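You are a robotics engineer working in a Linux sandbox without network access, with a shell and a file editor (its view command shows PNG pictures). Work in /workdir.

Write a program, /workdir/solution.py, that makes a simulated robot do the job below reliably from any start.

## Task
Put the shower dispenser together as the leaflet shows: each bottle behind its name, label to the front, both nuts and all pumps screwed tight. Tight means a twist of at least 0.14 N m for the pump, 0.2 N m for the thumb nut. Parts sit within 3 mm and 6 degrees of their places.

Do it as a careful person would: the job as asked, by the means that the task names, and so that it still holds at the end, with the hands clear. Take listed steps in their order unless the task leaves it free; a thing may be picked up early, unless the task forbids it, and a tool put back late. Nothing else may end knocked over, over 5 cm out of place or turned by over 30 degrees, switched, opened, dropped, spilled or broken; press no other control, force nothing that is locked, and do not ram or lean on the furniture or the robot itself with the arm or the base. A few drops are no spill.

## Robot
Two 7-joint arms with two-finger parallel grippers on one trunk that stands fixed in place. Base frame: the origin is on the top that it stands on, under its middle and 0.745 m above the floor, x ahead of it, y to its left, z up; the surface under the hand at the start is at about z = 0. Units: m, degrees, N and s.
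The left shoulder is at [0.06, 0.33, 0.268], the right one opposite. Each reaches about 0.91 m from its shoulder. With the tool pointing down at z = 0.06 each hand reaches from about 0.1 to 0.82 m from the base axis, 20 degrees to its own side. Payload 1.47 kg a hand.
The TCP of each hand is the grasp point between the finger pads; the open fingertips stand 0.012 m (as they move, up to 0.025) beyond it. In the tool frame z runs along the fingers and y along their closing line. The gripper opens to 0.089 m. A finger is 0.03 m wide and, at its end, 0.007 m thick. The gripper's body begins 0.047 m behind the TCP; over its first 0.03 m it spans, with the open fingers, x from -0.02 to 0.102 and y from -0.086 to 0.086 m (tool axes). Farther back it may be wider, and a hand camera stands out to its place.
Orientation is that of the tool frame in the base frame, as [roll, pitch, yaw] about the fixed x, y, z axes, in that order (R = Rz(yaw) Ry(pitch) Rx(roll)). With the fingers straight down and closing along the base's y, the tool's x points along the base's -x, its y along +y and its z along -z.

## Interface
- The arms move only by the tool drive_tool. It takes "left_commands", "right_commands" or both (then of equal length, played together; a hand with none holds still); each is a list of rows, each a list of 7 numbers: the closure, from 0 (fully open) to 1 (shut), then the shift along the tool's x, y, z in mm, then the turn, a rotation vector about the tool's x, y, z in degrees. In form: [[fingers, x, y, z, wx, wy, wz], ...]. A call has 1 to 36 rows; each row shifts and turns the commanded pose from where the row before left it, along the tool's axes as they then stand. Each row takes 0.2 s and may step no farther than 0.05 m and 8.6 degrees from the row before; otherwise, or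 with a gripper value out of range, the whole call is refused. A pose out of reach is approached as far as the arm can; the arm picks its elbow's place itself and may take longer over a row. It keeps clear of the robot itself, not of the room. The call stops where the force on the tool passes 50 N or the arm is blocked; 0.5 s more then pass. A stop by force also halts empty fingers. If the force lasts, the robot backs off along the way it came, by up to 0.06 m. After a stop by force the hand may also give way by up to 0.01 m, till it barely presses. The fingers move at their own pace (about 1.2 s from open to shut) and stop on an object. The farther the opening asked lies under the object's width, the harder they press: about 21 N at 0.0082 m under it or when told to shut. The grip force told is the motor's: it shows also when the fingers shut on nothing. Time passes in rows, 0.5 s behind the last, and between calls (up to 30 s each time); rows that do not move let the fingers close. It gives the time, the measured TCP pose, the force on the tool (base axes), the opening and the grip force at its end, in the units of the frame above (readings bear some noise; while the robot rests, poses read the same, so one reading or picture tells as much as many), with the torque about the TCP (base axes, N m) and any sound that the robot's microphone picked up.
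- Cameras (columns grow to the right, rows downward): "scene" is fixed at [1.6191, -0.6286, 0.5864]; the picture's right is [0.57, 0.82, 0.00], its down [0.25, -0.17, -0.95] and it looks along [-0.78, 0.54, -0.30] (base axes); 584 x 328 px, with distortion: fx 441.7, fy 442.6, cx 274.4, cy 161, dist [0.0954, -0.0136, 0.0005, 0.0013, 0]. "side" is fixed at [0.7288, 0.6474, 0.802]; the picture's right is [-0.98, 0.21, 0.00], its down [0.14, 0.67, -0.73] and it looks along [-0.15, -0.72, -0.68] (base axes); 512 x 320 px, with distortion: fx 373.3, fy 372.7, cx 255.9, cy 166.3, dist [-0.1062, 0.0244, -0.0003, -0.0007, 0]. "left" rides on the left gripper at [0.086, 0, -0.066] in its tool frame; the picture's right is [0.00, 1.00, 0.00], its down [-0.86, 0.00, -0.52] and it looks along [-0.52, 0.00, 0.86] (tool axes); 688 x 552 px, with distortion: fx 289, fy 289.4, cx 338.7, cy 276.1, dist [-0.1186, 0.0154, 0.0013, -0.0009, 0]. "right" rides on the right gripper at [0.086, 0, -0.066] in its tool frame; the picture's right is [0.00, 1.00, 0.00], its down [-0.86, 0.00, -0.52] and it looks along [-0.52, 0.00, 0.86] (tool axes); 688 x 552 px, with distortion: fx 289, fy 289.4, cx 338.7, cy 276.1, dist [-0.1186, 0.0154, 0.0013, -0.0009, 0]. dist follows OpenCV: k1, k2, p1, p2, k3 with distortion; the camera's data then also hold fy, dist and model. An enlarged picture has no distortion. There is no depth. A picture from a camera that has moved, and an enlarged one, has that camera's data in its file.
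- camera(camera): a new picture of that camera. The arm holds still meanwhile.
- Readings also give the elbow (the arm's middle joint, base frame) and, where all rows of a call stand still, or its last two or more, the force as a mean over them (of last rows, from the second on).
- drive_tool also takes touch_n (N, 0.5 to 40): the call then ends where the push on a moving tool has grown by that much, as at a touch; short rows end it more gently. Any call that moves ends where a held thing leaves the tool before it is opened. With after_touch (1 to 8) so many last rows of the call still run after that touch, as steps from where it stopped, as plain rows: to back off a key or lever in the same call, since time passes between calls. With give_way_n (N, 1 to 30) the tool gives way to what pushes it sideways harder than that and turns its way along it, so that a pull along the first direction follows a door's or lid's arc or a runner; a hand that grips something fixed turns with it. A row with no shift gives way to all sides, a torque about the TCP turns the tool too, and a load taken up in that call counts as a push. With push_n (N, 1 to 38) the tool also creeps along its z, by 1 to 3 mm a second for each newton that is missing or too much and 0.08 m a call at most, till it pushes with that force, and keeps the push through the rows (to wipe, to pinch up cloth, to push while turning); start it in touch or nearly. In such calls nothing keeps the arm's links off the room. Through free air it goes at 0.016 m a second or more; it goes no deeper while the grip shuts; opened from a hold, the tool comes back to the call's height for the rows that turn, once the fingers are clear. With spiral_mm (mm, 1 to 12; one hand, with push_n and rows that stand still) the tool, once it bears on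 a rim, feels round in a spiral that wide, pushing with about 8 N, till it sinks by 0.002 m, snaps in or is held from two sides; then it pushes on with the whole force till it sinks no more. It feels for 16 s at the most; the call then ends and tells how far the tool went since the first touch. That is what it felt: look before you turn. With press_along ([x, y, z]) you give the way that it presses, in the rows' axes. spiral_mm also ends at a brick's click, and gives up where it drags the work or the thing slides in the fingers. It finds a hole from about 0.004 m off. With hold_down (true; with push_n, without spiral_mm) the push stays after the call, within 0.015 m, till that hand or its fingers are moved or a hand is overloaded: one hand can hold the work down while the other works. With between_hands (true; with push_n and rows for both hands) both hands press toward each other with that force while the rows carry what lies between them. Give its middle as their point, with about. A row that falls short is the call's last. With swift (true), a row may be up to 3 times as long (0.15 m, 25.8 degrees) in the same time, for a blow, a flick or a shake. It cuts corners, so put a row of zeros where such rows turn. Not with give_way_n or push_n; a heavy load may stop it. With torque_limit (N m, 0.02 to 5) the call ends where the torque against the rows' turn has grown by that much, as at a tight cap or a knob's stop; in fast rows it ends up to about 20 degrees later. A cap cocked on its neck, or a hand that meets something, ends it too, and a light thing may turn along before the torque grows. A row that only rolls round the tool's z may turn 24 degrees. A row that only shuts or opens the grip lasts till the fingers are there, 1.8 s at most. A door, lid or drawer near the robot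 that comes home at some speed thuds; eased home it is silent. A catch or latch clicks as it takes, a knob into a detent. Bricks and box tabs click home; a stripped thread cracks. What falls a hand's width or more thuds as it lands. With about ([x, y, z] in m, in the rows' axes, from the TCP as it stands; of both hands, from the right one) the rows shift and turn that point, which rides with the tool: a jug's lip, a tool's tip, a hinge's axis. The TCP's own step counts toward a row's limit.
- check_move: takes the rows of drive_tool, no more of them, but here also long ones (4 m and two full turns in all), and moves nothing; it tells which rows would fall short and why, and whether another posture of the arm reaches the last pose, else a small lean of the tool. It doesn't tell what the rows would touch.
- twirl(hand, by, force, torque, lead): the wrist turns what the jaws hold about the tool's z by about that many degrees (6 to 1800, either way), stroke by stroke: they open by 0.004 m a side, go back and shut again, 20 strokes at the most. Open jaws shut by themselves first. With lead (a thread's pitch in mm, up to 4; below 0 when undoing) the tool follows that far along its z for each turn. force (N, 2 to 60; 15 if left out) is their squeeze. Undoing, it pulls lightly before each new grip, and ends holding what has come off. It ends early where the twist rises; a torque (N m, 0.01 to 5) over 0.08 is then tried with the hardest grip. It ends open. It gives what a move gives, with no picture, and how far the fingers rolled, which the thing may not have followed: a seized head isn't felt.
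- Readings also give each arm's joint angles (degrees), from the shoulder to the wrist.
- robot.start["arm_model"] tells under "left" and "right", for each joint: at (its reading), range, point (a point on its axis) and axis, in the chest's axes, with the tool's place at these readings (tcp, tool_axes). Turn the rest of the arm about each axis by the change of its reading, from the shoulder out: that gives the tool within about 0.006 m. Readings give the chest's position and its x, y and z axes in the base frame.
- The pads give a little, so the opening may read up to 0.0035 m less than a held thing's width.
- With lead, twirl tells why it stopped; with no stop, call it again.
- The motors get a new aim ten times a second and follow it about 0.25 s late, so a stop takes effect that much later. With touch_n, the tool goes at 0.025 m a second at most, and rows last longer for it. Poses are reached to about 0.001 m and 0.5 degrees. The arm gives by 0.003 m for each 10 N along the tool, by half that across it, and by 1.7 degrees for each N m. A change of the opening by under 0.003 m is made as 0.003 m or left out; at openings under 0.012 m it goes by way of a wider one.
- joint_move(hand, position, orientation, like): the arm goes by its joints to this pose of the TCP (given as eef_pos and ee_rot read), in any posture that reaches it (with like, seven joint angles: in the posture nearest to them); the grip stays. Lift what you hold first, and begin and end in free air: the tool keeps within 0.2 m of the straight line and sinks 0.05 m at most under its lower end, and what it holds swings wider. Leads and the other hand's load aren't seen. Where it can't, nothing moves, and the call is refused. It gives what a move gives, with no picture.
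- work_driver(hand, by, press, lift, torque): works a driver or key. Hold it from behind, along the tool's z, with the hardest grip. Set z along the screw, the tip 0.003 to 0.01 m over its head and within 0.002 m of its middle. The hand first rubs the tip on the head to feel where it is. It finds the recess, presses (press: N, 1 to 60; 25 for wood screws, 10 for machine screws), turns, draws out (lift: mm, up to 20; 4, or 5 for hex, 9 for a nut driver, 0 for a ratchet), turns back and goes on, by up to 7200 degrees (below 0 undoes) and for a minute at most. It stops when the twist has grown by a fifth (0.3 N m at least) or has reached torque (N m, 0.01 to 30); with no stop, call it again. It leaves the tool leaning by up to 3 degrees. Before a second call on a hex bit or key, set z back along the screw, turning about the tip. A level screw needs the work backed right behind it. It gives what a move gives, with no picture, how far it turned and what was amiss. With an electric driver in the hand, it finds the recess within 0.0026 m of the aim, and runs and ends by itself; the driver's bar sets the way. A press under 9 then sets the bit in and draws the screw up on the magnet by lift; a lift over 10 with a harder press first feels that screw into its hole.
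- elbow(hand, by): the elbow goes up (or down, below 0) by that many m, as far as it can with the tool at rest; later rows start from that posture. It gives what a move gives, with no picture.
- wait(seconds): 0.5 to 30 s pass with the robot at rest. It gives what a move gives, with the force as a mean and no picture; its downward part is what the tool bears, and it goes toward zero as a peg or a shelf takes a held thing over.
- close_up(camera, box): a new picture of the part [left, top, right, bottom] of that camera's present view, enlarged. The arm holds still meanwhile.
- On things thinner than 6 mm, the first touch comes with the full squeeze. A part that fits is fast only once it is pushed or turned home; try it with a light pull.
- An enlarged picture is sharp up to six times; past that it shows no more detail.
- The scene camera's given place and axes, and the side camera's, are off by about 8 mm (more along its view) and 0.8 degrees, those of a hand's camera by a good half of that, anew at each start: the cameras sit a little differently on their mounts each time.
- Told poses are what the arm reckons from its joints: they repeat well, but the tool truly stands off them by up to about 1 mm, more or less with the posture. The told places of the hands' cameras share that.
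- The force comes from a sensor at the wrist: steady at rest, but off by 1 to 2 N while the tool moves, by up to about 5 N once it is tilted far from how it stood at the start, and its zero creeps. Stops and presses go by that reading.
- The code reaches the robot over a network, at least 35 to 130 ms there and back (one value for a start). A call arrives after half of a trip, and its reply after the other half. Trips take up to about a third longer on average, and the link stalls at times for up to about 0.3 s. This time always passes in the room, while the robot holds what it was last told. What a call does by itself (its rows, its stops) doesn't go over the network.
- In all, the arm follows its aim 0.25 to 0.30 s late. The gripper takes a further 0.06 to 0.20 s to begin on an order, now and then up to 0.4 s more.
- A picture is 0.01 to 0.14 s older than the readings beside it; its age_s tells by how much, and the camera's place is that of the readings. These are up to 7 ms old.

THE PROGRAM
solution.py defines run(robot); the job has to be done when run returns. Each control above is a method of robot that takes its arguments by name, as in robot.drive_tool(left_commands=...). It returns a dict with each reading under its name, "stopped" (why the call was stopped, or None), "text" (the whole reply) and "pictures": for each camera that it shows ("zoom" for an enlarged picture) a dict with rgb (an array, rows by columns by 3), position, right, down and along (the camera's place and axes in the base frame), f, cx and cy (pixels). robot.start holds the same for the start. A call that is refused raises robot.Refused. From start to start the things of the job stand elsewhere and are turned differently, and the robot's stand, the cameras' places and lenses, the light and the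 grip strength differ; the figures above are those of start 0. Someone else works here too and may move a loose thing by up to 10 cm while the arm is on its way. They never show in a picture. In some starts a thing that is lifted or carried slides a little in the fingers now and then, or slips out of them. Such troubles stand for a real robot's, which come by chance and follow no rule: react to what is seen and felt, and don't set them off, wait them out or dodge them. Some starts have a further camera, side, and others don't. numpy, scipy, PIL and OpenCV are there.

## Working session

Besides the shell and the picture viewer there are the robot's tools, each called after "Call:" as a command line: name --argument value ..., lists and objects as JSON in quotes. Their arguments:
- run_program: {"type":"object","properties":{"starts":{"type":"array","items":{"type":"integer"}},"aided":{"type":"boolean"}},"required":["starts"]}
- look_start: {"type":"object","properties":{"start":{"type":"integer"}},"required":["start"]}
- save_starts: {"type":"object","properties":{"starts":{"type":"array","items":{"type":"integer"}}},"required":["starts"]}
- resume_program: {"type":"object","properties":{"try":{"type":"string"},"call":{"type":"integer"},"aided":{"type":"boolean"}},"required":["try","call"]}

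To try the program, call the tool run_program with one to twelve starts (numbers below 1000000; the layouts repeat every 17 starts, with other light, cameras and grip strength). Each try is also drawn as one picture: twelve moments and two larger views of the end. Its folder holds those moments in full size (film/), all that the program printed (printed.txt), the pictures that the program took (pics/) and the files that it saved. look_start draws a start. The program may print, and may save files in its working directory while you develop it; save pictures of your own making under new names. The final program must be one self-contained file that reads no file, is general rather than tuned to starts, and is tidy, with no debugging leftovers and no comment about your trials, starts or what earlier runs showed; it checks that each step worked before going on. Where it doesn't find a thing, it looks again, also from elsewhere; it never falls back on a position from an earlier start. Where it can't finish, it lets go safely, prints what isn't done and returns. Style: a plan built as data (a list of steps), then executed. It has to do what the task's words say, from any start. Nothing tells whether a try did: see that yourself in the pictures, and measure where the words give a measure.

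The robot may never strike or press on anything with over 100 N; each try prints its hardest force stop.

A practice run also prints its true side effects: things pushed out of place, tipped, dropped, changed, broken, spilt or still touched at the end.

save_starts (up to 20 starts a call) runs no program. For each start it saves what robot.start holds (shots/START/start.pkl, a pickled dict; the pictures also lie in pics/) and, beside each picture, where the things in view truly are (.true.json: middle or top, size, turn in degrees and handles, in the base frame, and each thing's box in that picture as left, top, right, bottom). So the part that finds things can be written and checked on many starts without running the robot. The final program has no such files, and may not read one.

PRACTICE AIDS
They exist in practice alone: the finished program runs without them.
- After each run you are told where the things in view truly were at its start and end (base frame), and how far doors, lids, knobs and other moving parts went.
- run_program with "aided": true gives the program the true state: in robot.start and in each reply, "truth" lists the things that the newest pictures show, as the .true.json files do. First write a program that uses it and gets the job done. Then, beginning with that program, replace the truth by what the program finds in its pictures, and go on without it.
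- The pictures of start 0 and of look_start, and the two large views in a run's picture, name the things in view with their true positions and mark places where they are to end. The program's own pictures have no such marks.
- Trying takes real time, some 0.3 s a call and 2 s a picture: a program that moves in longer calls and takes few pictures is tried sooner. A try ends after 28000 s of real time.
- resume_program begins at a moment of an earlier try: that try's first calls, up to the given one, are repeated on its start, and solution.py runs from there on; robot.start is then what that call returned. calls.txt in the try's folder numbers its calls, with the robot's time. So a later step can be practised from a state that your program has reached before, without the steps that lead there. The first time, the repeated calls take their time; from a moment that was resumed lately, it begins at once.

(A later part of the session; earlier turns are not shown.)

```bash
cd /workdir; cat src/f_hands.py src/g_job.py
```

```text
# ---------------------------------------------------------------- picking up and setting down

@dataclass(frozen=True)
class Handle:
    """Where a kind of part is gripped."""
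    width: float
    opening: float
    lowest: float
    yaws: tuple


HANDLES = {
    "bottle": Handle(2 * NECK_RADIUS, 0.050, BOTTLE_SHOULDER + 0.0015, tuple(range(-180, 180, 15))),
    "bar": Handle(2 * BAR_HALF[0], 0.062, -0.004, (-90, 90)),
    "nut": Handle(2 * NUT_RADIUS, 0.042, 0.003, tuple(range(-180, 180, 15))),
    "pump": Handle(2 * COLLAR_RADIUS, 0.048, 0.0035, (0, 180)),
}


def hold_of(kind, yaw, lean=0.0):
    """The tool's pose in the frame of the part that it holds."""
    handle, angle = HANDLES[kind], np.radians(lean)
    height = handle.lowest + 0.008 * np.cos(angle) + 0.015 * abs(np.sin(angle))
    return tool_pose((0, 0, height), yaw, (0, lean, 0)) @ pose((0, 0, 0.008 - fingertip_reach(handle.width)))


def backed(tool, distance):
    return tool @ pose((0, 0, -distance))


@dataclass
class Grasp:
    arm: Arm
    hold: np.ndarray
    goal: np.ndarray


class Hands:
    def __init__(self, link, bench):
        self.bench = bench
        self.arms = [Arm(link, "right"), Arm(link, "left")]
        self.load = None

    def use(self, arm):
        for other in self.arms:
            if other is not arm:
                self.park(other)

    def park(self, arm):
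        spot = np.array([0.33, 0.50 * arm.side, 0.36])
        if norm(arm.position - spot) > 0.02:
            self.travel(arm, tool_pose(spot, arm.azimuth(spot)))

    def travel(self, arm, target, hold=None):
        """Rise just enough to clear everything, cross over and come down."""
        points = hand_points(max(arm.opening, FULL_OPENING * (1 - arm.closure)))
        if hold is not None:
            points = np.vstack([points, apply(inverse(hold), outline(self.load.kind))])
        boxes = self.bench.obstacles(without=self.load if hold is not None else None)
        boxes += [Box(other.tool, (-0.07, -0.1, -0.5), (0.12, 0.1, 0.03)) for other in self.arms if other is not arm]
        start, best = arm.aim, (-np.inf, [])
        for height in np.arange(min(start[2, 3], target[2, 3]), 0.40, 0.015):
            first, last = (arm.within_reach(raised(tool, max(0, height - tool[2, 3]))) for tool in (start, target))
            legs = [first, *arm.detour(first, last), last]
            room = min(clearance(apply(tool, points), boxes, 0.015) for tool in [first] + arm.sweep(legs[1:], first))
            if room > best[0] + 0.001:
                best = (room, legs)
            if room > 0.014:
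                break
        if best[0] < 0:
            raise Setback(f"the {arm.name} hand finds no free way")
        if hold is not None:
            arm.move(*best[1], target, speed=0.15)
            return
        arm.move(*best[1], brisk=True, speed=0.3)
        arm.straighten()
        if not arm.stands_at(target):
            arm.move(target)

    def choose(self, part, goal):
        """The arm and hold with the most room and reach both where the part is and where it goes."""
        handle = HANDLES[part.kind]
        points, boxes = hand_points(handle.opening), self.bench.obstacles(without=part)
        points = points[points[:, 2] < fingertip_reach(handle.opening) - 0.012]
        options = []
        for yaw, lean, arm in product(handle.yaws, (0, 10, -10, 20, -20, 30, -30), self.arms):
            hold = hold_of(part.kind, yaw, lean)
            pick, own_goal = part.frame @ hold, goal
            if part.kind == "nut":
                own_goal = upright(goal[:3, 3], arm.azimuth(goal[:3, 3]) - yaw)
            place = own_goal @ hold
            poses = [pick, raised(pick, 0.15), place, raised(place, 0.13)]
            if all(arm.reaches(tool) for tool in poses):
                cost = abs(lean) / 7 + max(0, 0.02 - min(map(arm.spare_reach, poses))) * 60
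                cost += sum((arm.wrist_turn(tool) / 170) ** 2 for tool in (pick, place))
                cost += 4 * max(0, -arm.side * pick[1, 3])
                cost += (yaw / 50) ** 2 if part.kind == "bottle" else 0
                options.append((cost, Grasp(arm, hold, own_goal)))
        best = (np.inf, None)
        for cost, grasp in sorted(options, key=lambda option: option[0]):
            if cost >= best[0]:
                break
            pick, place = part.frame @ grasp.hold, grasp.goal @ grasp.hold
            path = [backed(pick, distance) for distance in (0, 0.02, 0.05, 0.08, 0.12)]
            path += [raised(pick, height) for height in (0.03, 0.06, 0.1)] + [place, raised(place, 0.03)]
            room = 0.012
            for tool in path:
                room = clearance(apply(tool, points), boxes, room) if room > 0.002 else room
            if room > 0.002 and cost + (0.012 - room) * 400 < best[0]:
                best = (cost + (0.012 - room) * 400, grasp)
        if best[1] is None:
            raise Setback(f"no hand can get at the {part.name}")
        return best[1]

    def holds(self, arm, part):
        return abs(arm.opening - HANDLES[part.kind].width) < 0.005

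    def take(self, part, goal):
        """Pick the part up from where it is seen to be just before."""
        handle = HANDLES[part.kind]
        for _ in range(4):
            grasp, expected = self.choose(part, goal), part.frame
            arm = grasp.arm
            self.use(arm)
            arm.set_opening(handle.opening)
            self.travel(arm, backed(part.frame @ grasp.hold, 0.075))
            self.bench.relocate(part, arm, self)
            change = inverse(expected) @ part.frame
            if norm(change[:3, 3]) < 0.008 and norm(turn_of(change)) < 12:
                break
        else:
            raise Setback(f"the {part.name} is not seen in one place twice")
        pick = part.frame @ grasp.hold
        arm.move(backed(pick, 0.035))
        if arm.approach(pick, touch=5):
            arm.move(backed(arm.aim, 0.06))
            raise Setback(f"the fingers met something on the way to the {part.name}")
        arm.grip()
        if not self.holds(arm, part):
            arm.grip(handle.opening)
            arm.move(backed(arm.aim, 0.06))
            raise Setback(f"the fingers did not close on the {part.name}")
        self.load = part
        grasp.hold = inverse(part.frame) @ arm.tool
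        return grasp

    def carry(self, grasp, height):
        """Bring the load over its goal, lined up by how it is seen to sit in the fingers."""
        arm, part = grasp.arm, self.load
        lift = TUBE_LENGTH + 0.015 if part.kind == "pump" else 0.03
        arm.move(raised(arm.aim, lift), speed=0.08)
        self.travel(arm, raised(grasp.goal @ grasp.hold, height), grasp.hold)
        if not self.holds(arm, part):
            raise Setback(f"the {part.name} slipped out of the fingers")
        grasp.hold = self.bench.in_hand(part, arm, grasp.hold)

    def lower(self, grasp, start, slack, spiral):
        """Set the load down on its goal; returns how far short of it the load stays."""
        arm, place = grasp.arm, grasp.goal @ grasp.hold
        arm.move(raised(place, start), speed=0.08)
        arm.approach(raised(place, -0.003), touch=3, speed=0.015)
        if arm.position[2] - place[2, 3] > slack:
            downward = arm.aim[:3, :3].T @ -UP
            arm.drive([np.zeros(6)] * 3, push_n=4, spiral_mm=spiral, press_along=downward.tolist())
        return arm.position[2] - place[2, 3]

    def release(self, grasp):
        arm, part = grasp.arm, self.load
        part.frame, self.load = grasp.goal, None
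        arm.grip(HANDLES[part.kind].width + 0.012)
        arm.move(backed(arm.aim, 0.06))


# ---------------------------------------------------------------- the job

@dataclass(frozen=True)
class Thread:
    pitch: float
    travel: float
    twist: float


THREADS = {"nut": Thread(0.001, 2160, 0.3), "pump": Thread(0.003, 714, 0.22)}


class Job:
    def __init__(self, robot):
        self.link = Link(robot)
        self.bench = Bench(self.link)
        self.hands = Hands(self.link, self.bench)

    def survey(self):
        self.bench.survey(self.hands)

    def stand_bottle(self, name):
        part = self.bench.parts[name]
        goal = self.bench.holder @ pose((0, self.bench.pockets[name], BASE_TOP))
        grasp = self.hands.take(part, goal)
        self.hands.carry(grasp, 0.05)
        short = self.hands.lower(grasp, 0.032, 0.004, 3)
        if short > 0.008:
            raise Setback(f"the {name} does not go into its pocket")
        self.hands.release(grasp)
        self.bench.confirm(part, grasp.arm)

    def lay_bar(self):
        part = self.bench.parts["locking bar"]
        turn = 180 * round(heading(inverse(self.bench.holder) @ part.frame) / 180)
        goal = self.bench.holder @ upright((0, 0, POST_TOP), turn)
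        grasp = self.hands.take(part, goal)
        self.hands.carry(grasp, 0.045)
        short = self.hands.lower(grasp, 0.032, 0.008, 2)
        if short > 0.009:
            raise Setback("the bar does not go over the necks and studs")
        self.hands.release(grasp)
        self.bench.confirm(part, grasp.arm)

    def fit_nut(self, index):
        part = self.bench.parts[f"thumb nut {index + 1}"]
        seat = (0, POST_YS[index], POST_TOP + BAR_THICK + 0.0055)
        grasp = self.hands.take(part, self.bench.holder @ pose(seat))
        self.hands.carry(grasp, 0.03)
        short = self.hands.lower(grasp, 0.012, 0.002, 3)
        if short > 0.003:
            raise Setback(f"{part.name} does not go on its stud")
        self.hands.release(grasp)
        self.bench.confirm(part, grasp.arm)

    def fit_pump(self, index):
        part = self.bench.parts[f"pump {index + 1}"]
        seat = (0, POCKET_YS[index], BASE_TOP + BOTTLE_TOP - 0.0058)
        goal = self.bench.holder @ upright(seat, wrap(THREADS["pump"].travel))
        grasp = self.hands.take(part, goal)
        self.hands.carry(grasp, TUBE_LENGTH + 0.025)
        grasp.arm.move(raised(grasp.goal @ grasp.hold, TUBE_LENGTH + 0.012))
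        if grasp.arm.approach(raised(grasp.goal @ grasp.hold, TUBE_LENGTH - 0.005), touch=2):
            raise Setback(f"the tube of {part.name} does not go into the neck")
        grasp.arm.move(raised(grasp.goal @ grasp.hold, 0.04), speed=0.08)
        self.bench.snap(grasp.arm, "inserted " + part.name)
        short = self.hands.lower(grasp, 0.011, 0.002, 4)
        if short > 0.003:
            raise Setback(f"{part.name} does not go on its neck")
        self.hands.release(grasp)
        self.bench.confirm(part, grasp.arm)

    def screw(self, name):
        """Turn a fitted nut or pump down, stroke by stroke, and tighten it."""
        part = self.bench.parts[name]
        thread, handle = THREADS[part.kind], HANDLES[part.kind]
        centre = (part.frame @ hold_of(part.kind, 0))[:3, 3]
        arm = max(self.hands.arms, key=lambda arm: min(arm.spare_reach(tool_pose(centre, 0)), 0.03)
                  - 0.01 * norm(arm.position - centre))
        self.hands.use(arm)
        middle, turned = arm.azimuth(centre), 0.0
        arm.set_opening(handle.width + 0.012)
        while turned < thread.travel + 400:
            yaw = middle + 135
            if part.kind == "pump":
                nozzle = heading(part.frame) - turned
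                yaw = min(yaw, nozzle + 15 + 180 * np.floor((yaw + 15 - nozzle) / 180))
            sunk = min(turned, thread.travel) / 360 * thread.pitch
            tool = tool_pose(centre - UP * sunk, yaw)
            if not turned:
                self.hands.travel(arm, raised(tool, 0.045))
            elif part.kind == "pump":
                arm.move(raised(arm.aim, 0.042), raised(tool, 0.042), yaw=None, brisk=True)
            else:
                arm.move(tool, yaw=yaw, brisk=True)
            if (not turned or part.kind == "pump") and arm.approach(tool, touch=5):
                raise Setback(f"the fingers met something beside {name}")
            idle = arm.read("moment")[2]
            arm.grip()
            if not self.hands.holds(arm, part):
                raise Setback(f"the fingers did not close on {name}")
            stroke, rows = yaw - (middle - 135), []
            while stroke > 1:
                ahead = thread.travel - turned - sum(row[5] for row in rows)
                step = min(stroke, 20 if ahead > 60 else 4)
                rows.append(np.array([0, 0, step / 360 * thread.pitch, 0, 0, step]))
                stroke -= step
            stopped = arm.drive(rows, torque_limit=0.12)
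            turned += yaw - arm.yaw
            if stopped:
                break
            arm.grip(handle.width + 0.012)
        else:
            raise Setback(f"{name} does not take the thread")
        print(name, "seats after", round(turned))
        for _ in range(12):
            arm.drive([np.array([0, 0, 0, 0, 0, 2.0])] + [np.zeros(6)] * 2)
            if arm.read("moment")[2] - idle > thread.twist - 0.02:
                break
        else:
            arm.run("twirl", hand=arm.name, by=20, force=45, torque=thread.twist, lead=1)
        arm.grip(handle.width + 0.012)
        arm.move(raised(arm.aim, 0.06))
        part.frame = raised(part.frame, -thread.travel / 360 * thread.pitch) @ pose(turn=(0, 0, -turned))
        self.bench.confirm(part, arm)

    def finish(self):
        self.bench.inspect(self.hands)
        for arm in self.hands.arms:
            self.hands.park(arm)

    def recover(self):
        for arm in self.hands.arms:
            if arm.closure > 0.9:
                arm.grip(arm.opening + 0.015)
            if arm.position[2] < 0.25:
                arm.move(raised(arm.aim, 0.26 - arm.position[2]))
        self.hands.load = None


PLAN = [("survey the bench", Job.survey, ())]
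PLAN += [(f"stand the {name} behind its name", Job.stand_bottle, (name,)) for name in BOTTLES]
PLAN += [("lay the bar over the necks", Job.lay_bar, ())]
for number in range(2):
    PLAN += [(f"fit thumb nut {number + 1}", Job.fit_nut, (number,)),
             (f"screw thumb nut {number + 1} tight", Job.screw, (f"thumb nut {number + 1}",))]
for number in range(3):
    PLAN += [(f"fit pump {number + 1}", Job.fit_pump, (number,)),
             (f"screw pump {number + 1} tight", Job.screw, (f"pump {number + 1}",))]
PLAN += [("look the work over and clear the hands", Job.finish, ())]


def run(robot):
    job = Job(robot)
    for position, (title, action, arguments) in enumerate(PLAN):
        for _ in range(1):
            try:
                action(job, *arguments)
                print("done:", title)
                break
            except Setback as setback:
                print(f"{title}: {setback}")
                job.recover()
        else:
            print("NOT DONE:", "; ".join(step[0] for step in PLAN[position:]))
            return
```

```bash
cd /workdir; cat dev_truth_bench.py dev_log.py dev_noscrew.py dd.py off.py lg.sh mont.py
```

```text
BOTTLES = ("shampoo bottle", "shower gel bottle", "hand soap bottle")


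@dataclass
class Part:
    name: str
    kind: str
    frame: np.ndarray = None


def true_frame(t):
    c = np.array(t["centre"], float); yaw = t["yaw"] - 90; z = t["foot_top_z"][0]
    if t["name"] == "pump":
        return upright((c[0], c[1], t["foot_top_z"][1] - PUMP_TOP), yaw) @ pose((-0.0077, 0, 0))
    return upright((c[0], c[1], z), yaw)


class Bench:
    def __init__(self, link):
        self.link = link
        self.parts = {}
        self.holder = None
        self.pockets = dict(zip(BOTTLES, POCKET_YS))

    def snap(self, arm, tag):
        TAG[0] = tag
        return self.link.act("camera", camera=arm.name)["truth"]

    def obstacles(self, without=None):
        boxes = solids("holder", self.holder) + solids("rack", self.holder @ upright((0.045, 0.27, 0), 90))
        boxes.append(Box(self.holder, (-1, -1, -0.1), (1, 1, 0)))
        boxes.append(Box(self.holder, (-0.5, -0.5, 0), (-0.125, 0.5, 0.20)))
        boxes.append(Box(self.holder, (-0.5, -0.5, 0), (-0.16, 0.5, 0.27)))
        boxes.append(Box(np.eye(4), (-0.1, -0.05, 0), (0.125, 0.05, 0.6)))
        for part in self.parts.values():
            if part is not without:
                boxes += solids(part.kind, part.frame)
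        return boxes

    def survey(self, hands):
        things = self.link.robot.start["truth"]
        self.holder = true_frame([t for t in things if t["name"] == "dispenser holder"][0])
        seen = {}
        for arm in hands.arms[::-1]:
            hands.use(arm)
            for k, turn in enumerate((135, 45, -45, -135)):
                spot = apply(self.holder, (0.05, 0.08 * arm.side, (0.30, 0.24)[k % 2]))
                hands.travel(arm, tool_pose(spot, arm.azimuth(spot) + turn))
                for t in self.snap(arm, "survey"):
                    seen[(t["name"], tuple(np.round(t["centre"], 2)) if t["name"] in ("pump", "thumb nut") else 0)] = t
        for name, kind in [(b, "bottle") for b in BOTTLES] + [("locking bar", "bar"), ("thumb nut", "nut"), ("pump", "pump")]:
            frames = sorted((true_frame(t) for t in seen.values() if t["name"] == name), key=lambda f: (inverse(self.holder) @ f)[0, 3])
            for k, frame in enumerate(frames):
                n = f"{name} {k + 1}" if kind in ("nut", "pump") else name
                self.parts[n] = Part(n, kind, frame)

    def nearest(self, part, things, frame):
        mine = [t for t in things if part.name.startswith(t["name"])]
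        if not mine:
            return None
        return min(mine, key=lambda t: norm(true_frame(t)[:3, 3] - frame[:3, 3]))

    def relocate(self, part, arm, hands):
        t = self.nearest(part, self.snap(arm, "hover " + part.name), part.frame)
        if t is None or norm(true_frame(t)[:3, 3] - part.frame[:3, 3]) > 0.03:
            t = self.nearest(part, self.link.act("camera", camera="scene")["truth"] + ([t] if t else []), part.frame)
        if t is None:
            raise Setback("not seen")
        print("   hover", part.name, t["centre"], t["yaw"], t.get("tilt"), "moved %.1f" % (1000 * norm(true_frame(t)[:3, 3] - part.frame[:3, 3])))
        if t.get("tilt", 0) > 10:
            raise Setback("it is not upright")
        part.frame = true_frame(t)

    def in_hand(self, part, arm, hold):
        expected = arm.tool @ inverse(hold)
        t = self.nearest(part, self.snap(arm, "held " + part.name), expected)
        if t is None:
            return hold
        d = inverse(arm.tool @ inverse(hold)) @ true_frame(t)
        print("   held", part.name, np.round(d[:3, 3] * 1000, 1), round(heading(d), 1), "tilt", t.get("tilt"))
        if norm(d[:3, 3]) > 0.002:
            return inverse(pose(d[:3, 3])) @ hold
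        return hold

    def confirm(self, part, arm):
        t = self.nearest(part, self.snap(arm, "placed " + part.name), part.frame)
        if t is not None:
            d = inverse(part.frame) @ true_frame(t)
            print("   placed", part.name, np.round(d[:3, 3] * 1000, 1), round(heading(d), 1), "tilt", t.get("tilt"))

    def inspect(self, hands):
        arm = max(hands.arms, key=lambda a: -norm(a.position - self.holder[:3, 3]))
        for y in (-0.06, 0.06):
            hands.travel(arm, self.holder @ tool_pose((0.03, y, 0.25), 0))
            self.snap(arm, "inspect")


# ==== dev only
import json as _json, traceback as _tb, time as _time
TAG = [""]
_count = [0]
_act = Link.act
def _logged(self, control, **arguments):
    _count[0] += 1
    log = open("log.txt", "a")
    try:
        r = _act(self, control, **arguments)
    except Setback as s:
        print(_count[0], control, "REFUSED", s, file=log); raise
    h = arguments.get("hand") or arguments.get("camera") or ("left" if "left_commands" in arguments else "right")
    if r.get("pictures"):
        with open("truth.jsonl", "a") as f:
            f.write(_json.dumps({"call": _count[0], "tag": TAG[0], "cams": list(r["pictures"]), "cam": h, "truth": r.get("truth"),
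                "state": {k: v for k, v in r.items() if k.startswith(("left_", "right_"))}}, default=lambda o: np.asarray(o).tolist()) + "\n")
        print(_count[0], control, h, TAG[0], file=log)
    elif h + "_eef_pos" in r:
        ex = [x for x in r["text"].split("\n") if not x.startswith(("t:", "left_", "right_", "chest", "left joints", "right joints"))]
        rows = arguments.get(h + "_commands", [])
        opts = {k: (np.round(np.array(v, float), 2).tolist()) for k, v in arguments.items() if not k.endswith("_commands") and k not in ("hand",)}
        print(_count[0], "%.0f" % r.get("t", 0), h[0], control[:5], len(rows), opts or "", r[h + "_eef_pos"], r[h + "_ee_rot"], "F", r[h + "_contact_force"], "M", r[h + "_moment"],
              "op", r[h + "_opening"], r[h + "_finger_force"], "j", [round(x) for x in r[h + "_joint angles"]][::2], " | ".join(ex), file=log)
    return r
Link.act = _logged
_print = print
def print(*a, **k):
    if "file" not in k:
        _print(*a, file=open("log.txt", "a"))
        if str(a[0]).startswith(("done:", "   placed")) or (str(a[0]).startswith("   hover") and "moved 0." in str(a[-1])) or (str(a[0]).startswith("   held") and np.abs(a[2]).max() < 2 and a[-1] < 2):
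            return
        a = (f"[{_count[0]}]",) + a
    _print(*a, **k)
_run = run
def run(robot):
    t0 = _time.time()
    try:
        _run(robot)
    except Exception:
        print(_tb.format_exc())
    print("real time", round(_time.time() - t0), "cpu", round(_time.process_time()))
PLAN = [s for s in PLAN if s[1] is not Job.screw]
import json,glob,numpy as np,cv2,os
def load(run):
    """pictures of a run with tag, truth, readings"""
    run=run if run.startswith('/') else '/workdir/runs/'+run
    fs=[f for f in sorted(glob.glob(run+'/pics/*.png'),key=lambda f:int(os.path.basename(f).split('_')[0])) if not os.path.basename(f).startswith('000_')]
    out=[]
    for f,l in zip(fs,open(run+'/truth.jsonl')):
        d=json.loads(l); d['file']=f; assert d['cams'][0] in f,(f,d['cams']); out.append(d)
    return out
def pic(f):
    d=json.load(open(f[:-4]+'.json')); d['rgb']=cv2.imread(f)[:,:,::-1].copy(); d['file']=f; return d
import numpy as np, cv2, json, glob
from scipy.spatial.transform import Rotation as Rot
from scipy.optimize import least_squares
def loadpic(f):
    d=json.load(open(f[:-4]+'.json')); d['rgb']=cv2.imread(f)[:,:,::-1].copy(); d['file']=f; return d
class V:
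    def __init__(s,d):
        s.d=d; s.rgb=d['rgb']; R=np.array([d['right'],d['down'],d['along']],float).T
        u,_,vt=np.linalg.svd(R); s.R0=u@vt; s.p0=np.array(d['position'],float)
        s.K=np.array([[d['f'],0,d['cx']],[0,d.get('fy',d['f']),d['cy']],[0,0,1.]]); s.D=np.array(d.get('dist',[0]*5),float)
        s.set(np.zeros(6))
    def set(s,c): s.R=s.R0@Rot.from_rotvec(c[3:]).as_matrix(); s.p=s.p0+s.R0@c[:3]
    def proj(s,P):
        q=(np.asarray(P,float)-s.p)@s.R; x=q[...,0]/q[...,2]; y=q[...,1]/q[...,2]; r=x*x+y*y; k1,k2,p1,p2,k3=s.D
        g=1+r*(k1+r*(k2+r*k3))
        return np.stack([s.K[0,0]*(x*g+2*p1*x*y+p2*(r+2*x*x))+s.K[0,2],s.K[1,1]*(y*g+p1*(r+2*y*y)+2*p2*x*y)+s.K[1,2]],-1)
    def norm(s,uv):
        uv=np.asarray(uv,float).reshape(-1,1,2)
        n=cv2.undistortPointsIter(uv,s.K,s.D,None,None,(3,40,1e-9)).reshape(-1,2)
        return np.c_[n,np.ones(len(n))]
    def ray(s,uv): r=s.norm(uv)@s.R.T; return r/np.linalg.norm(r,axis=1)[:,None]
    def hit(s,uv,z):
        r=s.ray(uv); return s.p+r*((z-s.p[2])/r[:,2])[:,None]
    def ortho(s,x0,x1,y0,y1,z,res):
        X,Y=np.meshgrid(np.arange(x0,x1,res),np.arange(y0,y1,res),indexing='ij')
        P=np.stack([X,Y,X*0+z],-1); uv=s.proj(P).astype(np.float32)
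        q=(P-s.p)@s.R; uv[(q[...,2]<=0)|(np.hypot(q[...,0],q[...,1])>1.9*q[...,2])]=-5
        return cv2.remap(s.rgb,uv[...,0],uv[...,1],cv2.INTER_CUBIC),uv
#!/bin/bash
# lg.sh rundir from to
awk -v a=$2 -v b=$3 '{ if ($1 ~ /^[0-9]+$/) n=$1; if (n>=a && n<=b) print }' runs/$1/log.txt | sed 's/; the commanded pose[^|]*//; s/the force on the tool changed by as much as was asked/TOUCH/; s/ hand)/)/' | cut -c1-${4:-330}
import sys,cv2,numpy as np
def mont(files,out,cols,scale=1.0,label=True):
    ims=[cv2.imread(f) if isinstance(f,str) else f for f in files]
    ims=[cv2.resize(i,None,fx=scale,fy=scale,interpolation=cv2.INTER_AREA if scale<1 else cv2.INTER_CUBIC) for i in ims]
    h=max(i.shape[0] for i in ims);w=max(i.shape[1] for i in ims)
    rows=(len(ims)+cols-1)//cols
    M=np.zeros((rows*h,cols*w,3),np.uint8)
    for k,i in enumerate(ims):
        i=i.copy()
        if label and isinstance(files[k],str): cv2.putText(i,files[k][-34:],(3,12),0,0.4,(0,255,255),1)
        M[k//cols*h:k//cols*h+i.shape[0],k%cols*w:k%cols*w+i.shape[1]]=i
    cv2.imwrite(out,M)
if __name__=='__main__':
    mont(sys.argv[4:],sys.argv[1],int(sys.argv[2]),float(sys.argv[3]))
```

```bash
cd /workdir; grep -n "leant" runs/019_*/log.txt | cut -c1-420; echo; ./lg.sh 019_start13 112 126 360
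```

```text
112 184 l drive 10  [0.4863, 0.2403, 0.2635] [-179.7, -0.1, 90.1] F [0.0, 0.1, -0.1] M [-0.03, 0.0, 0.0] op 0.0329 26.2 j [-4, 15, 2, 100] 
113 188 l drive 15  [0.515, -0.1001, 0.2975] [180.0, -0.2, -6.0] F [-0.2, 0.2, -0.6] M [-0.03, -0.03, 0.0] op 0.0329 26.3 j [25, 32, -18, 46] 
114 camera left held pump 1
   held pump 1 [-0.3 -0.3  0.9] 0.0 tilt 0
115 189 l drive 2  [0.5144, -0.1001, 0.2851] [180.0, -0.3, -5.9] F [-0.2, 0.3, -0.6] M [-0.05, -0.02, 0.0] op 0.0329 26.6 j [23, 34, -20, 47] 
116 191 l drive 5 {'touch_n': 2.0} [0.5149, -0.1007, 0.2678] [-179.5, -0.1, -5.9] F [-0.3, 0.1, -0.4] M [-0.02, -0.04, 0.01] op 0.0329 26.9 j [23, 34, -20, 48] 
117 193 l drive 6  [0.5154, -0.0999, 0.2125] [-179.5, -0.1, -5.9] F [-0.2, 0.0, -0.1] M [-0.02, -0.03, 0.0] op 0.0329 27.2 j [21, 33, -20, 48] 
118 camera left inserted pump 1
119 194 l drive 4  [0.5154, -0.1009, 0.1839] [-179.9, -0.2, -6.4] F [-0.2, 0.0, -0.3] M [-0.01, -0.02, 0.01] op 0.0329 27.4 j [20, 33, -20, 48] 
120 196 l drive 6 {'touch_n': 3.0} [0.5154, -0.1011, 0.1779] [-179.9, -0.1, -6.4] F [-0.3, 0.3, 0.0] M [-0.04, -0.03, 0.01] op 0.0329 26.5 j [21, 33, -21, 48] stopped in row 5 (left): TOUCH
121 214 l drive 3 {'push_n': 4.0, 'spiral_mm': 4.0, 'press_along': [-0.0, 0.0, 1.0]} [0.5144, -0.1017, 0.1722] [-179.3, -0.3, -6.0] F [0.5, 2.3, 5.8] M [0.14, -0.04, 0.01] op 0.0329 26.9 j [22, 31, -20, 49] the left tool went since the first touch: [-0.001, -0.001, -0.0001]
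122 216 l drive 1  [0.514, -0.1016, 0.1721] [-179.3, -0.4, -6.0] F [0.1, 0.2, -0.1] M [-0.03, 0.02, 0.0] op 0.0444 0.0 j [22, 31, -20, 49] 
123 217 l drive 4  [0.5132, -0.103, 0.2291] [-179.9, -0.1, -6.0] F [-0.3, 0.1, -0.3] M [-0.02, -0.04, 0.0] op 0.0444 0.0 j [23, 32, -18, 48] 
124 218 l drive 3  [0.5131, -0.103, 0.2288] [-179.9, -0.1, -6.0] F [-0.1, -0.1, -0.4] M [0.01, -0.01, 0.0] op 0.0444 0.1 j [23, 32, -18, 48] 
fit pump 1: the left hand did not arrive: it falls short
125 219 l drive 2  [0.5137, -0.1029, 0.2609] [-179.9, -0.1, -6.0] F [0.0, 0.0, 0.0] M [-0.02, 0.0, 0.01] op 0.0444 0.1 j [24, 31, -18, 47] 
NOT DONE: fit pump 1; fit pump 2; fit pump 3; look the work over and clear the hands
real time 257 cpu 2
```

```bash
cd /workdir; for s in 8 12 18 19; do echo == $s; grep -n -B3 -A3 "left the tool" runs/019_start$s/log.txt | cut -c1-330; done; ls runs/019_start8 runs/019_start8/film; cat ba0.py
```

```text
== 8
45-39 61 r drive 8 {'touch_n': 5.0} [0.4701, -0.23, 0.1391] [179.9, 0.0, -7.9] F [0.2, 0.0, 0.0] M [0.0, 0.02, 0.0] op 0.0504 0.1 j [14, -1, 0, 22] 
46-40 62 r drive 1  [0.4701, -0.23, 0.1393] [179.9, 0.0, -7.9] F [0.1, -0.1, 0.1] M [0.03, 0.02, 0.0] op 0.0231 28.0 j [14, -1, 0, 22] 
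47-41 64 r drive 4  [0.4701, -0.2299, 0.17] [179.9, -0.1, -7.9] F [-0.2, 0.1, -0.7] M [-0.01, -0.03, -0.01] op 0.0231 28.1 j [14, -1, 0, 22] 
48:42 66 r drive 20  [0.4931, -0.13, 0.3044] [179.8, -0.1, -3.9] F [0.3, 0.1, 0.1] M [-0.01, 0.03, 0.0] op 0.0 20.7 j [19, 6, 0, 29] heard: thud | stopped in row 11 (right hand): the held thing left the tool; the commanded pose is now the measured one
49:stand the shower gel bottle behind its name: the right hand did not arrive: stopped in row 11 (right hand): the held thing left the tool; the commanded pose is now the measured one
50-43 68 r drive 1  [0.493, -0.1299, 0.304] [179.9, 0.0, -3.9] F [0.2, 0.1, -0.3] M [-0.01, 0.02, -0.01] op 0.0147 0.0 j [19, 6, 0, 29] 
51-NOT DONE: stand the shower gel bottle behind its name; stand the hand soap bottle behind its name; lay the bar over the necks; fit thumb nut 1; fit thumb nut 2; fit pump 1; fit pump 2; fit pump 3; look the work over and clear the hands
52-real time 67 cpu 1
== 12
128-106 189 l drive 2  [0.6423, 0.07, 0.0726] [179.9, 9.9, -90.0] F [0.0, -0.1, 0.2] M [0.0, -0.01, 0.01] op 0.0419 0.0 j [16, 16, -22, -52] 
129-107 191 l drive 8 {'touch_n': 5.0} [0.6425, 0.0758, 0.0374] [179.9, 9.9, -90.0] F [0.1, -0.1, -0.1] M [0.01, 0.0, 0.01] op 0.0419 0.2 j [16, 15, -23, -51] 
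130-108 193 l drive 1  [0.6425, 0.0758, 0.0374] [179.9, 9.9, -90.0] F [0.1, 0.1, -0.2] M [0.0, 0.02, 0.01] op 0.0261 28.2 j [16, 15, -23, -51] 
131:109 194 l drive 4  [0.6423, 0.0755, 0.0682] [179.9, 9.9, -90.0] F [0.2, -0.1, -0.1] M [0.01, 0.02, 0.01] op 0.0 9.5 j [16, 16, -22, -52] stopped in row 4 (left hand): the held thing left the tool; the commanded pose is now the measured one
132:fit thumb nut 2: the left hand did not arrive: stopped in row 4 (left hand): the held thing left the tool; the commanded pose is now the measured one
133-110 195 l drive 1  [0.6423, 0.0754, 0.068] [179.9, 9.9, -90.0] F [0.2, -0.2, -0.2] M [0.03, 0.03, 0.0] op 0.0149 0.1 j [16, 16, -22, -52] 
134-111 197 l drive 7  [0.6424, 0.0753, 0.2602] [179.9, 9.9, -90.0] F [0.0, -0.2, -0.1] M [0.03, 0.0, 0.01] op 0.0149 0.1 j [18, 17, -20, -58] 
135-NOT DONE: fit thumb nut 2; fit pump 1; fit pump 2; fit pump 3; look the work over and clear the hands
== 18
44-38 59 r drive 2  [0.4699, -0.13, 0.1743] [-180.0, -0.1, -8.1] F [-0.1, 0.2, 0.2] M [-0.04, -0.02, -0.01] op 0.0504 0.1 j [17, 9, 0, 34] 
45-39 61 r drive 8 {'touch_n': 5.0} [0.4698, -0.1302, 0.1395] [-180.0, -0.1, -8.1] F [-0.2, 0.0, 0.4] M [-0.02, -0.02, 0.01] op 0.0504 0.0 j [17, 9, -1, 35] 
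46-40 62 r drive 1  [0.4698, -0.1301, 0.1396] [-180.0, -0.1, -8.1] F [-0.3, 0.1, 0.6] M [-0.05, -0.02, 0.01] op 0.0231 27.4 j [17, 9, -1, 35] 
47:41 64 r drive 4  [0.4697, -0.13, 0.1697] [-179.9, -0.1, -8.1] F [-0.3, 0.4, 0.4] M [-0.07, -0.06, 0.0] op 0.0 12.3 j [17, 9, 0, 34] stopped in row 4 (right hand): the held thing left the tool; the commanded pose is now the measured one
48:stand the shower gel bottle behind its name: the right hand did not arrive: stopped in row 4 (right hand): the held thing left the tool; the commanded pose is now the measured one
49-42 65 r drive 1  [0.4697, -0.13, 0.1697] [-179.9, -0.1, -8.1] F [-0.4, 0.3, 0.3] M [-0.05, -0.05, 0.0] op 0.0147 0.0 j [17, 9, 0, 34] 
50-43 67 r drive 5  [0.4694, -0.1299, 0.2602] [-179.9, -0.2, -8.1] F [-0.4, 0.0, 0.0] M [-0.01, -0.07, 0.0] op 0.0147 0.1 j [17, 9, 1, 34] 
51-NOT DONE: stand the shower gel bottle behind its name; stand the hand soap bottle behind its name; lay the bar over the necks; fit thumb nut 1; fit thumb nut 2; fit pump 1; fit pump 2; fit pump 3; look the work over and clear the hands
== 19
44-38 58 r drive 4  [0.4696, -0.1303, 0.1746] [180.0, -0.1, -8.4] F [-0.3, 0.0, 0.3] M [0.0, -0.04, -0.01] op 0.0503 0.1 j [18, 8, 0, 34] 
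45-39 61 r drive 8 {'touch_n': 5.0} [0.4697, -0.1299, 0.1399] [180.0, 0.0, -7.8] F [-0.2, 0.2, 0.1] M [-0.02, -0.03, 0.0] op 0.0503 0.1 j [18, 8, -1, 34] 
46-40 62 r drive 1  [0.4699, -0.1299, 0.1401] [180.0, -0.1, -7.9] F [-0.2, 0.3, 0.2] M [-0.03, -0.04, 0.0] op 0.0231 21.0 j [18, 8, -1, 34] 
47:41 64 r drive 4  [0.4696, -0.1301, 0.17] [180.0, -0.1, -7.9] F [-0.2, 0.1, -0.4] M [-0.02, -0.02, -0.01] op 0.0 12.0 j [18, 8, 0, 34] stopped in row 4 (right hand): the held thing left the tool; the commanded pose is now the measured one
48:stand the shower gel bottle behind its name: the right hand did not arrive: stopped in row 4 (right hand): the held thing left the tool; the commanded pose is now the measured one
49-42 65 r drive 1  [0.4696, -0.1301, 0.1699] [180.0, -0.1, -7.8] F [-0.1, 0.2, -0.1] M [-0.03, -0.02, 0.0] op 0.0148 0.1 j [18, 8, 0, 34] 
50-43 67 r drive 5  [0.4697, -0.1299, 0.2604] [180.0, -0.1, -7.9] F [-0.1, 0.0, 0.0] M [0.0, -0.01, -0.01] op 0.0148 0.1 j [18, 8, 1, 34] 
51-NOT DONE: stand the shower gel bottle behind its name; stand the hand soap bottle behind its name; lay the bar over the necks; fit thumb nut 1; fit thumb nut 2; fit pump 1; fit pump 2; fit pump 3; look the work over and clear the hands
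runs/019_start8:
calls.txt
film
film.png
log.txt
pics
printed.txt
solution.py
truth.jsonl

runs/019_start8/film:
00_0s.png
01_7s.png
02_13s.png
03_19s.png
04_25s.png
05_31s.png
06_42s.png
07_48s.png
08_54s.png
09_61s.png
10_66s.png
11_68s.png
from off import *
import sys,itertools
fs=sorted(glob.glob(sys.argv[1]+'/pics/*_right.png'))[1:20]
vs=[V(loadpic(f)) for f in fs]
sift=cv2.SIFT_create(contrastThreshold=0.015)
F=[]
for v in vs:
    o,uv=v.ortho(0.15,0.75,-0.5,0.45,0.02,0.001)
    m=((uv[...,0]>3)&(uv[...,1]>3)&(uv[...,0]<684)&(uv[...,1]<340)).astype(np.uint8)
    k,d=sift.detectAndCompute(cv2.cvtColor(o,cv2.COLOR_RGB2GRAY),cv2.erode(m,np.ones((9,9))))
    pt=np.array([q.pt for q in k])-0.25
    P=np.c_[0.15+pt[:,1]*0.001,-0.5+pt[:,0]*0.001,np.full(len(pt),0.02)]
    F.append((P,v.norm(v.proj(P)),d))
M=[]
bf=cv2.BFMatcher()
for i,j in itertools.combinations(range(len(vs)),2):
    for a,b in bf.knnMatch(F[i][2],F[j][2],k=2):
        if a.distance<0.7*b.distance and np.linalg.norm(F[i][0][a.queryIdx]-F[j][0][a.trainIdx])<0.04: M.append((i,j,F[i][1][a.queryIdx],F[j][1][a.trainIdx]))
I=np.array([m[0] for m in M]);J=np.array([m[1] for m in M]);A=np.array([m[2] for m in M]);B=np.array([m[3] for m in M])
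print(len(M))
def tri(c):
    for v in vs:v.set(c)
    R=np.array([v.R for v in vs]);p=np.array([v.p for v in vs])
    a=np.einsum('nij,nj->ni',R[I],A);b=np.einsum('nij,nj->ni',R[J],B)
    n=np.cross(a,b);nn=np.linalg.norm(n,axis=1);d=p[J]-p[I]
    ta=np.einsum('ni,ni->n',np.cross(d,b),n)/nn**2
    return np.einsum('ni,ni->n',d,n)/nn*1000,p[I]+a*ta[:,None]
r=least_squares(lambda c:np.r_[tri(c)[0],c[:3]/0.005*0.3,c[3:]/0.008*0.3],np.zeros(6),loss='cauchy',f_scale=0.5,x_scale=0.001)
print(r.x[:3]*1000,np.degrees(r.x[3:]),np.percentile(abs(r.fun),[50,80,90]))
e,P=tri(r.x); g=abs(e)<1
print(np.histogram(P[g,2]*1000,np.arange(-6,32,1)))
np.save('c004.npy',r.x)
```

```bash
cd /workdir; cat runs/019_start12/printed.txt | head -30; ls runs/019_start12/film; ./lg.sh 019_start12 1 45 260
```

```text
[48]    held shower gel bottle [ 0.1 -0.6 -6.6] 0.2 tilt 0
[109] fit thumb nut 2: the left hand did not arrive: stopped in row 4 (left hand): the held thing left the tool; the commanded pose is now the measured one
[111] NOT DONE: fit thumb nut 2; fit pump 1; fit pump 2; fit pump 3; look the work over and clear the hands
[111] real time 224 cpu 2
00_0s.png
01_12s.png
02_33s.png
03_44s.png
04_56s.png
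05_73s.png
06_103s.png
07_122s.png
08_136s.png
09_154s.png
10_183s.png
11_197s.png
1 4 r drive 15 {'swift': 1.0} [0.3301, -0.5003, 0.3606] [-180.0, -0.2, -32.1] F [0.1, 0.1, 0.0] M [-0.02, 0.02, 0.0] op 0.0888 0.0 j [16, -32, -19, 21] 
2 5 r joint 0 {'position': [0.33, -0.5, 0.36], 'orientation': [-180.0, -0.2, -32.1], 'like': [-32.23, 10.0, 0.0, 90.0, 0.0, 80.0, -0.06]} [0.3301, -0.5004, 0.3598] [179.8, -0.3, -32.0] F [0.0, 0.1, 0.1] M [-0.02, 0.01, 0.01] op 0.0888 0.0 j [-33, 0, 0, 0] 
3 10 l drive 19 {'swift': 1.0} [0.506, 0.0602, 0.3097] [180.0, -0.1, 103.8] F [-0.1, -0.2, 0.1] M [0.03, -0.01, 0.0] op 0.0888 0.1 j [28, 4, -1, 135] 
4 camera left survey
5 12 l drive 9 {'swift': 1.0} [0.506, 0.06, 0.2495] [-179.8, 0.0, 14.1] F [-0.1, -0.2, -0.1] M [0.02, 0.01, 0.01] op 0.0888 0.2 j [23, 9, -2, 47] 
6 camera left survey
7 15 l drive 9 {'swift': 1.0} [0.506, 0.0601, 0.31] [-179.8, -0.1, -76.0] F [-0.1, -0.1, -0.1] M [0.01, 0.0, 0.0] op 0.0888 0.0 j [18, 15, -2, -43] 
8 camera left survey
9 17 l drive 9 {'swift': 1.0} [0.506, 0.0605, 0.2497] [179.9, 0.0, -166.3] F [0.0, -0.1, 0.4] M [0.02, 0.0, 0.0] op 0.0888 0.1 j [12, 21, -4, -132] 
10 camera left survey
11 21 l drive 16 {'swift': 1.0} [0.3297, 0.5001, 0.3596] [179.9, -0.1, 32.1] F [-0.1, -0.3, 0.1] M [0.03, -0.02, 0.0] op 0.0888 0.1 j [-30, -2, -1, 1] 
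12 25 r drive 17 {'swift': 1.0} [0.393, -0.0528, 0.3112] [179.9, 0.2, 174.7] F [0.1, -0.1, 0.0] M [0.0, 0.02, 0.0] op 0.0888 0.0 j [28, 11, 2, -136] 
13 camera right survey
14 27 r drive 9 {'swift': 1.0} [0.3936, -0.0522, 0.2491] [-179.7, -0.1, 84.6] F [0.1, 0.0, 0.0] M [0.0, 0.02, 0.01] op 0.0888 0.1 j [22, 17, 3, -47] 
15 camera right survey
16 30 r drive 9 {'swift': 1.0} [0.393, -0.0531, 0.3095] [-179.7, -0.1, -5.2] F [0.1, 0.2, -0.2] M [-0.02, 0.02, 0.0] op 0.0888 0.1 j [15, 22, 4, 42] 
17 camera right survey
18 32 r drive 9 {'swift': 1.0} [0.393, -0.0527, 0.2485] [179.8, -0.1, -95.0] F [0.1, 0.1, 0.2] M [-0.01, 0.01, 0.01] op 0.0888 0.1 j [8, 30, 5, 131] 
19 33 r drive 2  [0.3935, -0.0524, 0.2706] [179.8, 0.0, -95.0] F [0.1, 0.1, -0.1] M [-0.01, 0.02, 0.0] op 0.0888 0.2 j [8, 30, 5, 131] 
20 34 r joint 0 {'position': [0.39, -0.05, 0.27], 'orientation': [179.8, 0.0, -95.0], 'like': [39.77, 10.0, 0.0, 90.0, 0.0, 80.0, 134.88]} [0.3936, -0.0523, 0.2701] [179.8, -0.1, -95.0] F [0.0, 0.1, 0.0] M [-0.01, 0.01, 0.01] op 0.0888 0.0 j [34, 6, 1, 134] 
21 35 r drive 2  [0.3929, -0.053, 0.2495] [179.8, -0.1, -95.0] F [0.1, 0.0, 0.0] M [0.0, 0.02, 0.01] op 0.0888 0.0 j [34, 6, 1, 134] 
22 camera right survey
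done: survey the bench
23 38 r drive 8 {'swift': 1.0} [0.2802, -0.181, 0.2141] [-179.9, 0.2, -12.1] F [0.0, 0.1, 0.1] M [-0.02, 0.01, 0.0] op 0.0502 0.2 j [44, -9, -6, 52] 
24 camera right hover shampoo bottle
   hover shampoo bottle [0.281, -0.181, 0.075] 78.0 0 moved 0.0
25 39 r drive 2  [0.2811, -0.1816, 0.1749] [-180.0, -0.2, -12.0] F [0.0, -0.1, 0.2] M [0.01, 0.01, 0.01] op 0.0502 0.1 j [43, -9, -7, 52] 
26 41 r drive 9 {'touch_n': 5.0} [0.2811, -0.181, 0.1395] [-180.0, -0.2, -12.0] F [0.0, 0.1, 0.1] M [-0.02, 0.0, 0.01] op 0.0502 0.1 j [43, -9, -7, 52] 
27 43 r drive 1  [0.2811, -0.181, 0.1395] [-180.0, -0.2, -12.0] F [-0.1, 0.2, 0.2] M [-0.04, 0.0, 0.01] op 0.0231 27.8 j [43, -9, -7, 52] 
28 44 r drive 4  [0.2811, -0.1809, 0.1696] [-180.0, -0.2, -12.0] F [0.1, 0.1, -0.5] M [-0.01, 0.02, 0.01] op 0.0231 27.8 j [44, -10, -7, 52] 
29 48 r drive 18  [0.3648, -0.0109, 0.2012] [179.8, -0.1, -45.0] F [0.0, 0.1, -0.5] M [-0.02, 0.0, 0.01] op 0.0231 28.0 j [41, 5, 0, 91] 
30 camera right held shampoo bottle
   held shampoo bottle [0.5 0.5 0.3] 0.0 tilt 0
31 50 r drive 4  [0.3647, -0.0103, 0.1838] [179.8, -0.1, -45.0] F [0.0, 0.1, -0.4] M [-0.01, 0.0, 0.01] op 0.0231 28.0 j [41, 6, 0, 91] 
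32 53 r drive 13 {'touch_n': 3.0} [0.3651, -0.0102, 0.1516] [179.8, -0.1, -45.0] F [-0.3, -0.1, 0.4] M [-0.01, -0.01, 0.01] op 0.0231 28.2 j [41, 6, 0, 92] stopped in row 13 (right): TOUCH
33 54 r drive 1  [0.3651, -0.0102, 0.1516] [179.8, -0.1, -45.0] F [0.0, -0.1, 0.2] M [0.01, 0.0, 0.01] op 0.0363 0.0 j [41, 6, 0, 92] 
34 56 r drive 4  [0.3639, -0.0101, 0.2118] [-179.9, -0.1, -45.0] F [0.1, 0.0, -0.2] M [0.01, 0.01, 0.01] op 0.0363 0.0 j [40, 6, 0, 91] 
35 camera right placed shampoo bottle
   placed shampoo bottle [-0.   0.7  0. ] 0.0 tilt 0
done: stand the shampoo bottle behind its name
36 59 r drive 13 {'swift': 1.0} [0.3288, -0.5011, 0.3581] [-179.7, -0.2, -32.0] F [0.0, 0.2, -0.2] M [-0.04, 0.0, 0.0] op 0.0363 0.0 j [18, -33, -20, 22] 
37 61 r joint 0 {'position': [0.33, -0.5, 0.36], 'orientation': [-179.7, -0.2, -32.0], 'like': [-32.48, 10.0, 0.0, 90.0, 0.0, 80.0, -0.48]} [0.3292, -0.5014, 0.3576] [-179.6, -0.2, -31.9] F [-0.1, 0.1, -0.1] M [-0.02, -0.01, 0.01] op 0.0363 0.0 j [-33, 0, 0, -
38 64 l drive 16 {'swift': 1.0} [0.2416, -0.0522, 0.2151] [-179.9, -0.2, -46.9] F [0.0, -0.1, 0.2] M [0.0, 0.0, -0.01] op 0.0502 0.0 j [3, 58, 15, 6] 
39 66 l drive 4  [0.2422, -0.0519, 0.2699] [-179.9, -0.2, -46.9] F [0.0, -0.1, 0.4] M [0.01, 0.0, 0.0] op 0.0502 0.1 j [5, 54, 16, 4] 
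40 68 l joint 0 {'position': [0.24, -0.05, 0.27], 'orientation': [-179.9, -0.2, -46.9], 'like': [64.49, 10.0, 0.0, 90.0, 0.0, 80.0, 17.55]} [0.2425, -0.0522, 0.2695] [-179.8, 0.0, -46.9] F [0.1, -0.3, 0.4] M [0.03, 0.01, 0.01] op 0.0502 0.1 j [63, 2, 0, 18] 
41 69 l drive 4  [0.2423, -0.0516, 0.2154] [179.8, -0.1, -46.9] F [-0.2, 0.0, 0.2] M [-0.01, -0.02, 0.01] op 0.0502 0.1 j [62, 2, 0, 17] 
42 camera left hover shower gel bottle
   hover shower gel bottle [0.243, -0.052, 0.075] 43.0 0 moved 0.0
43 70 l drive 4  [0.2434, -0.0519, 0.1742] [179.9, 0.0, -46.9] F [0.0, 0.1, 0.4] M [-0.01, -0.01, -0.01] op 0.0502 0.1 j [62, 3, 0, 17] 
44 73 l drive 8 {'touch_n': 5.0} [0.243, -0.0517, 0.1399] [179.9, 0.0, -46.9] F [0.0, -0.1, 0.3] M [0.0, 0.0, 0.0] op 0.0502 0.0 j [61, 3, 0, 17] 
45 74 l drive 1  [0.243, -0.0517, 0.1401] [179.8, -0.1, -46.9] F [0.0, -0.3, 0.2] M [0.02, 0.02, 0.0] op 0.0231 28.1 j [61, 3, 0, 17] 
```

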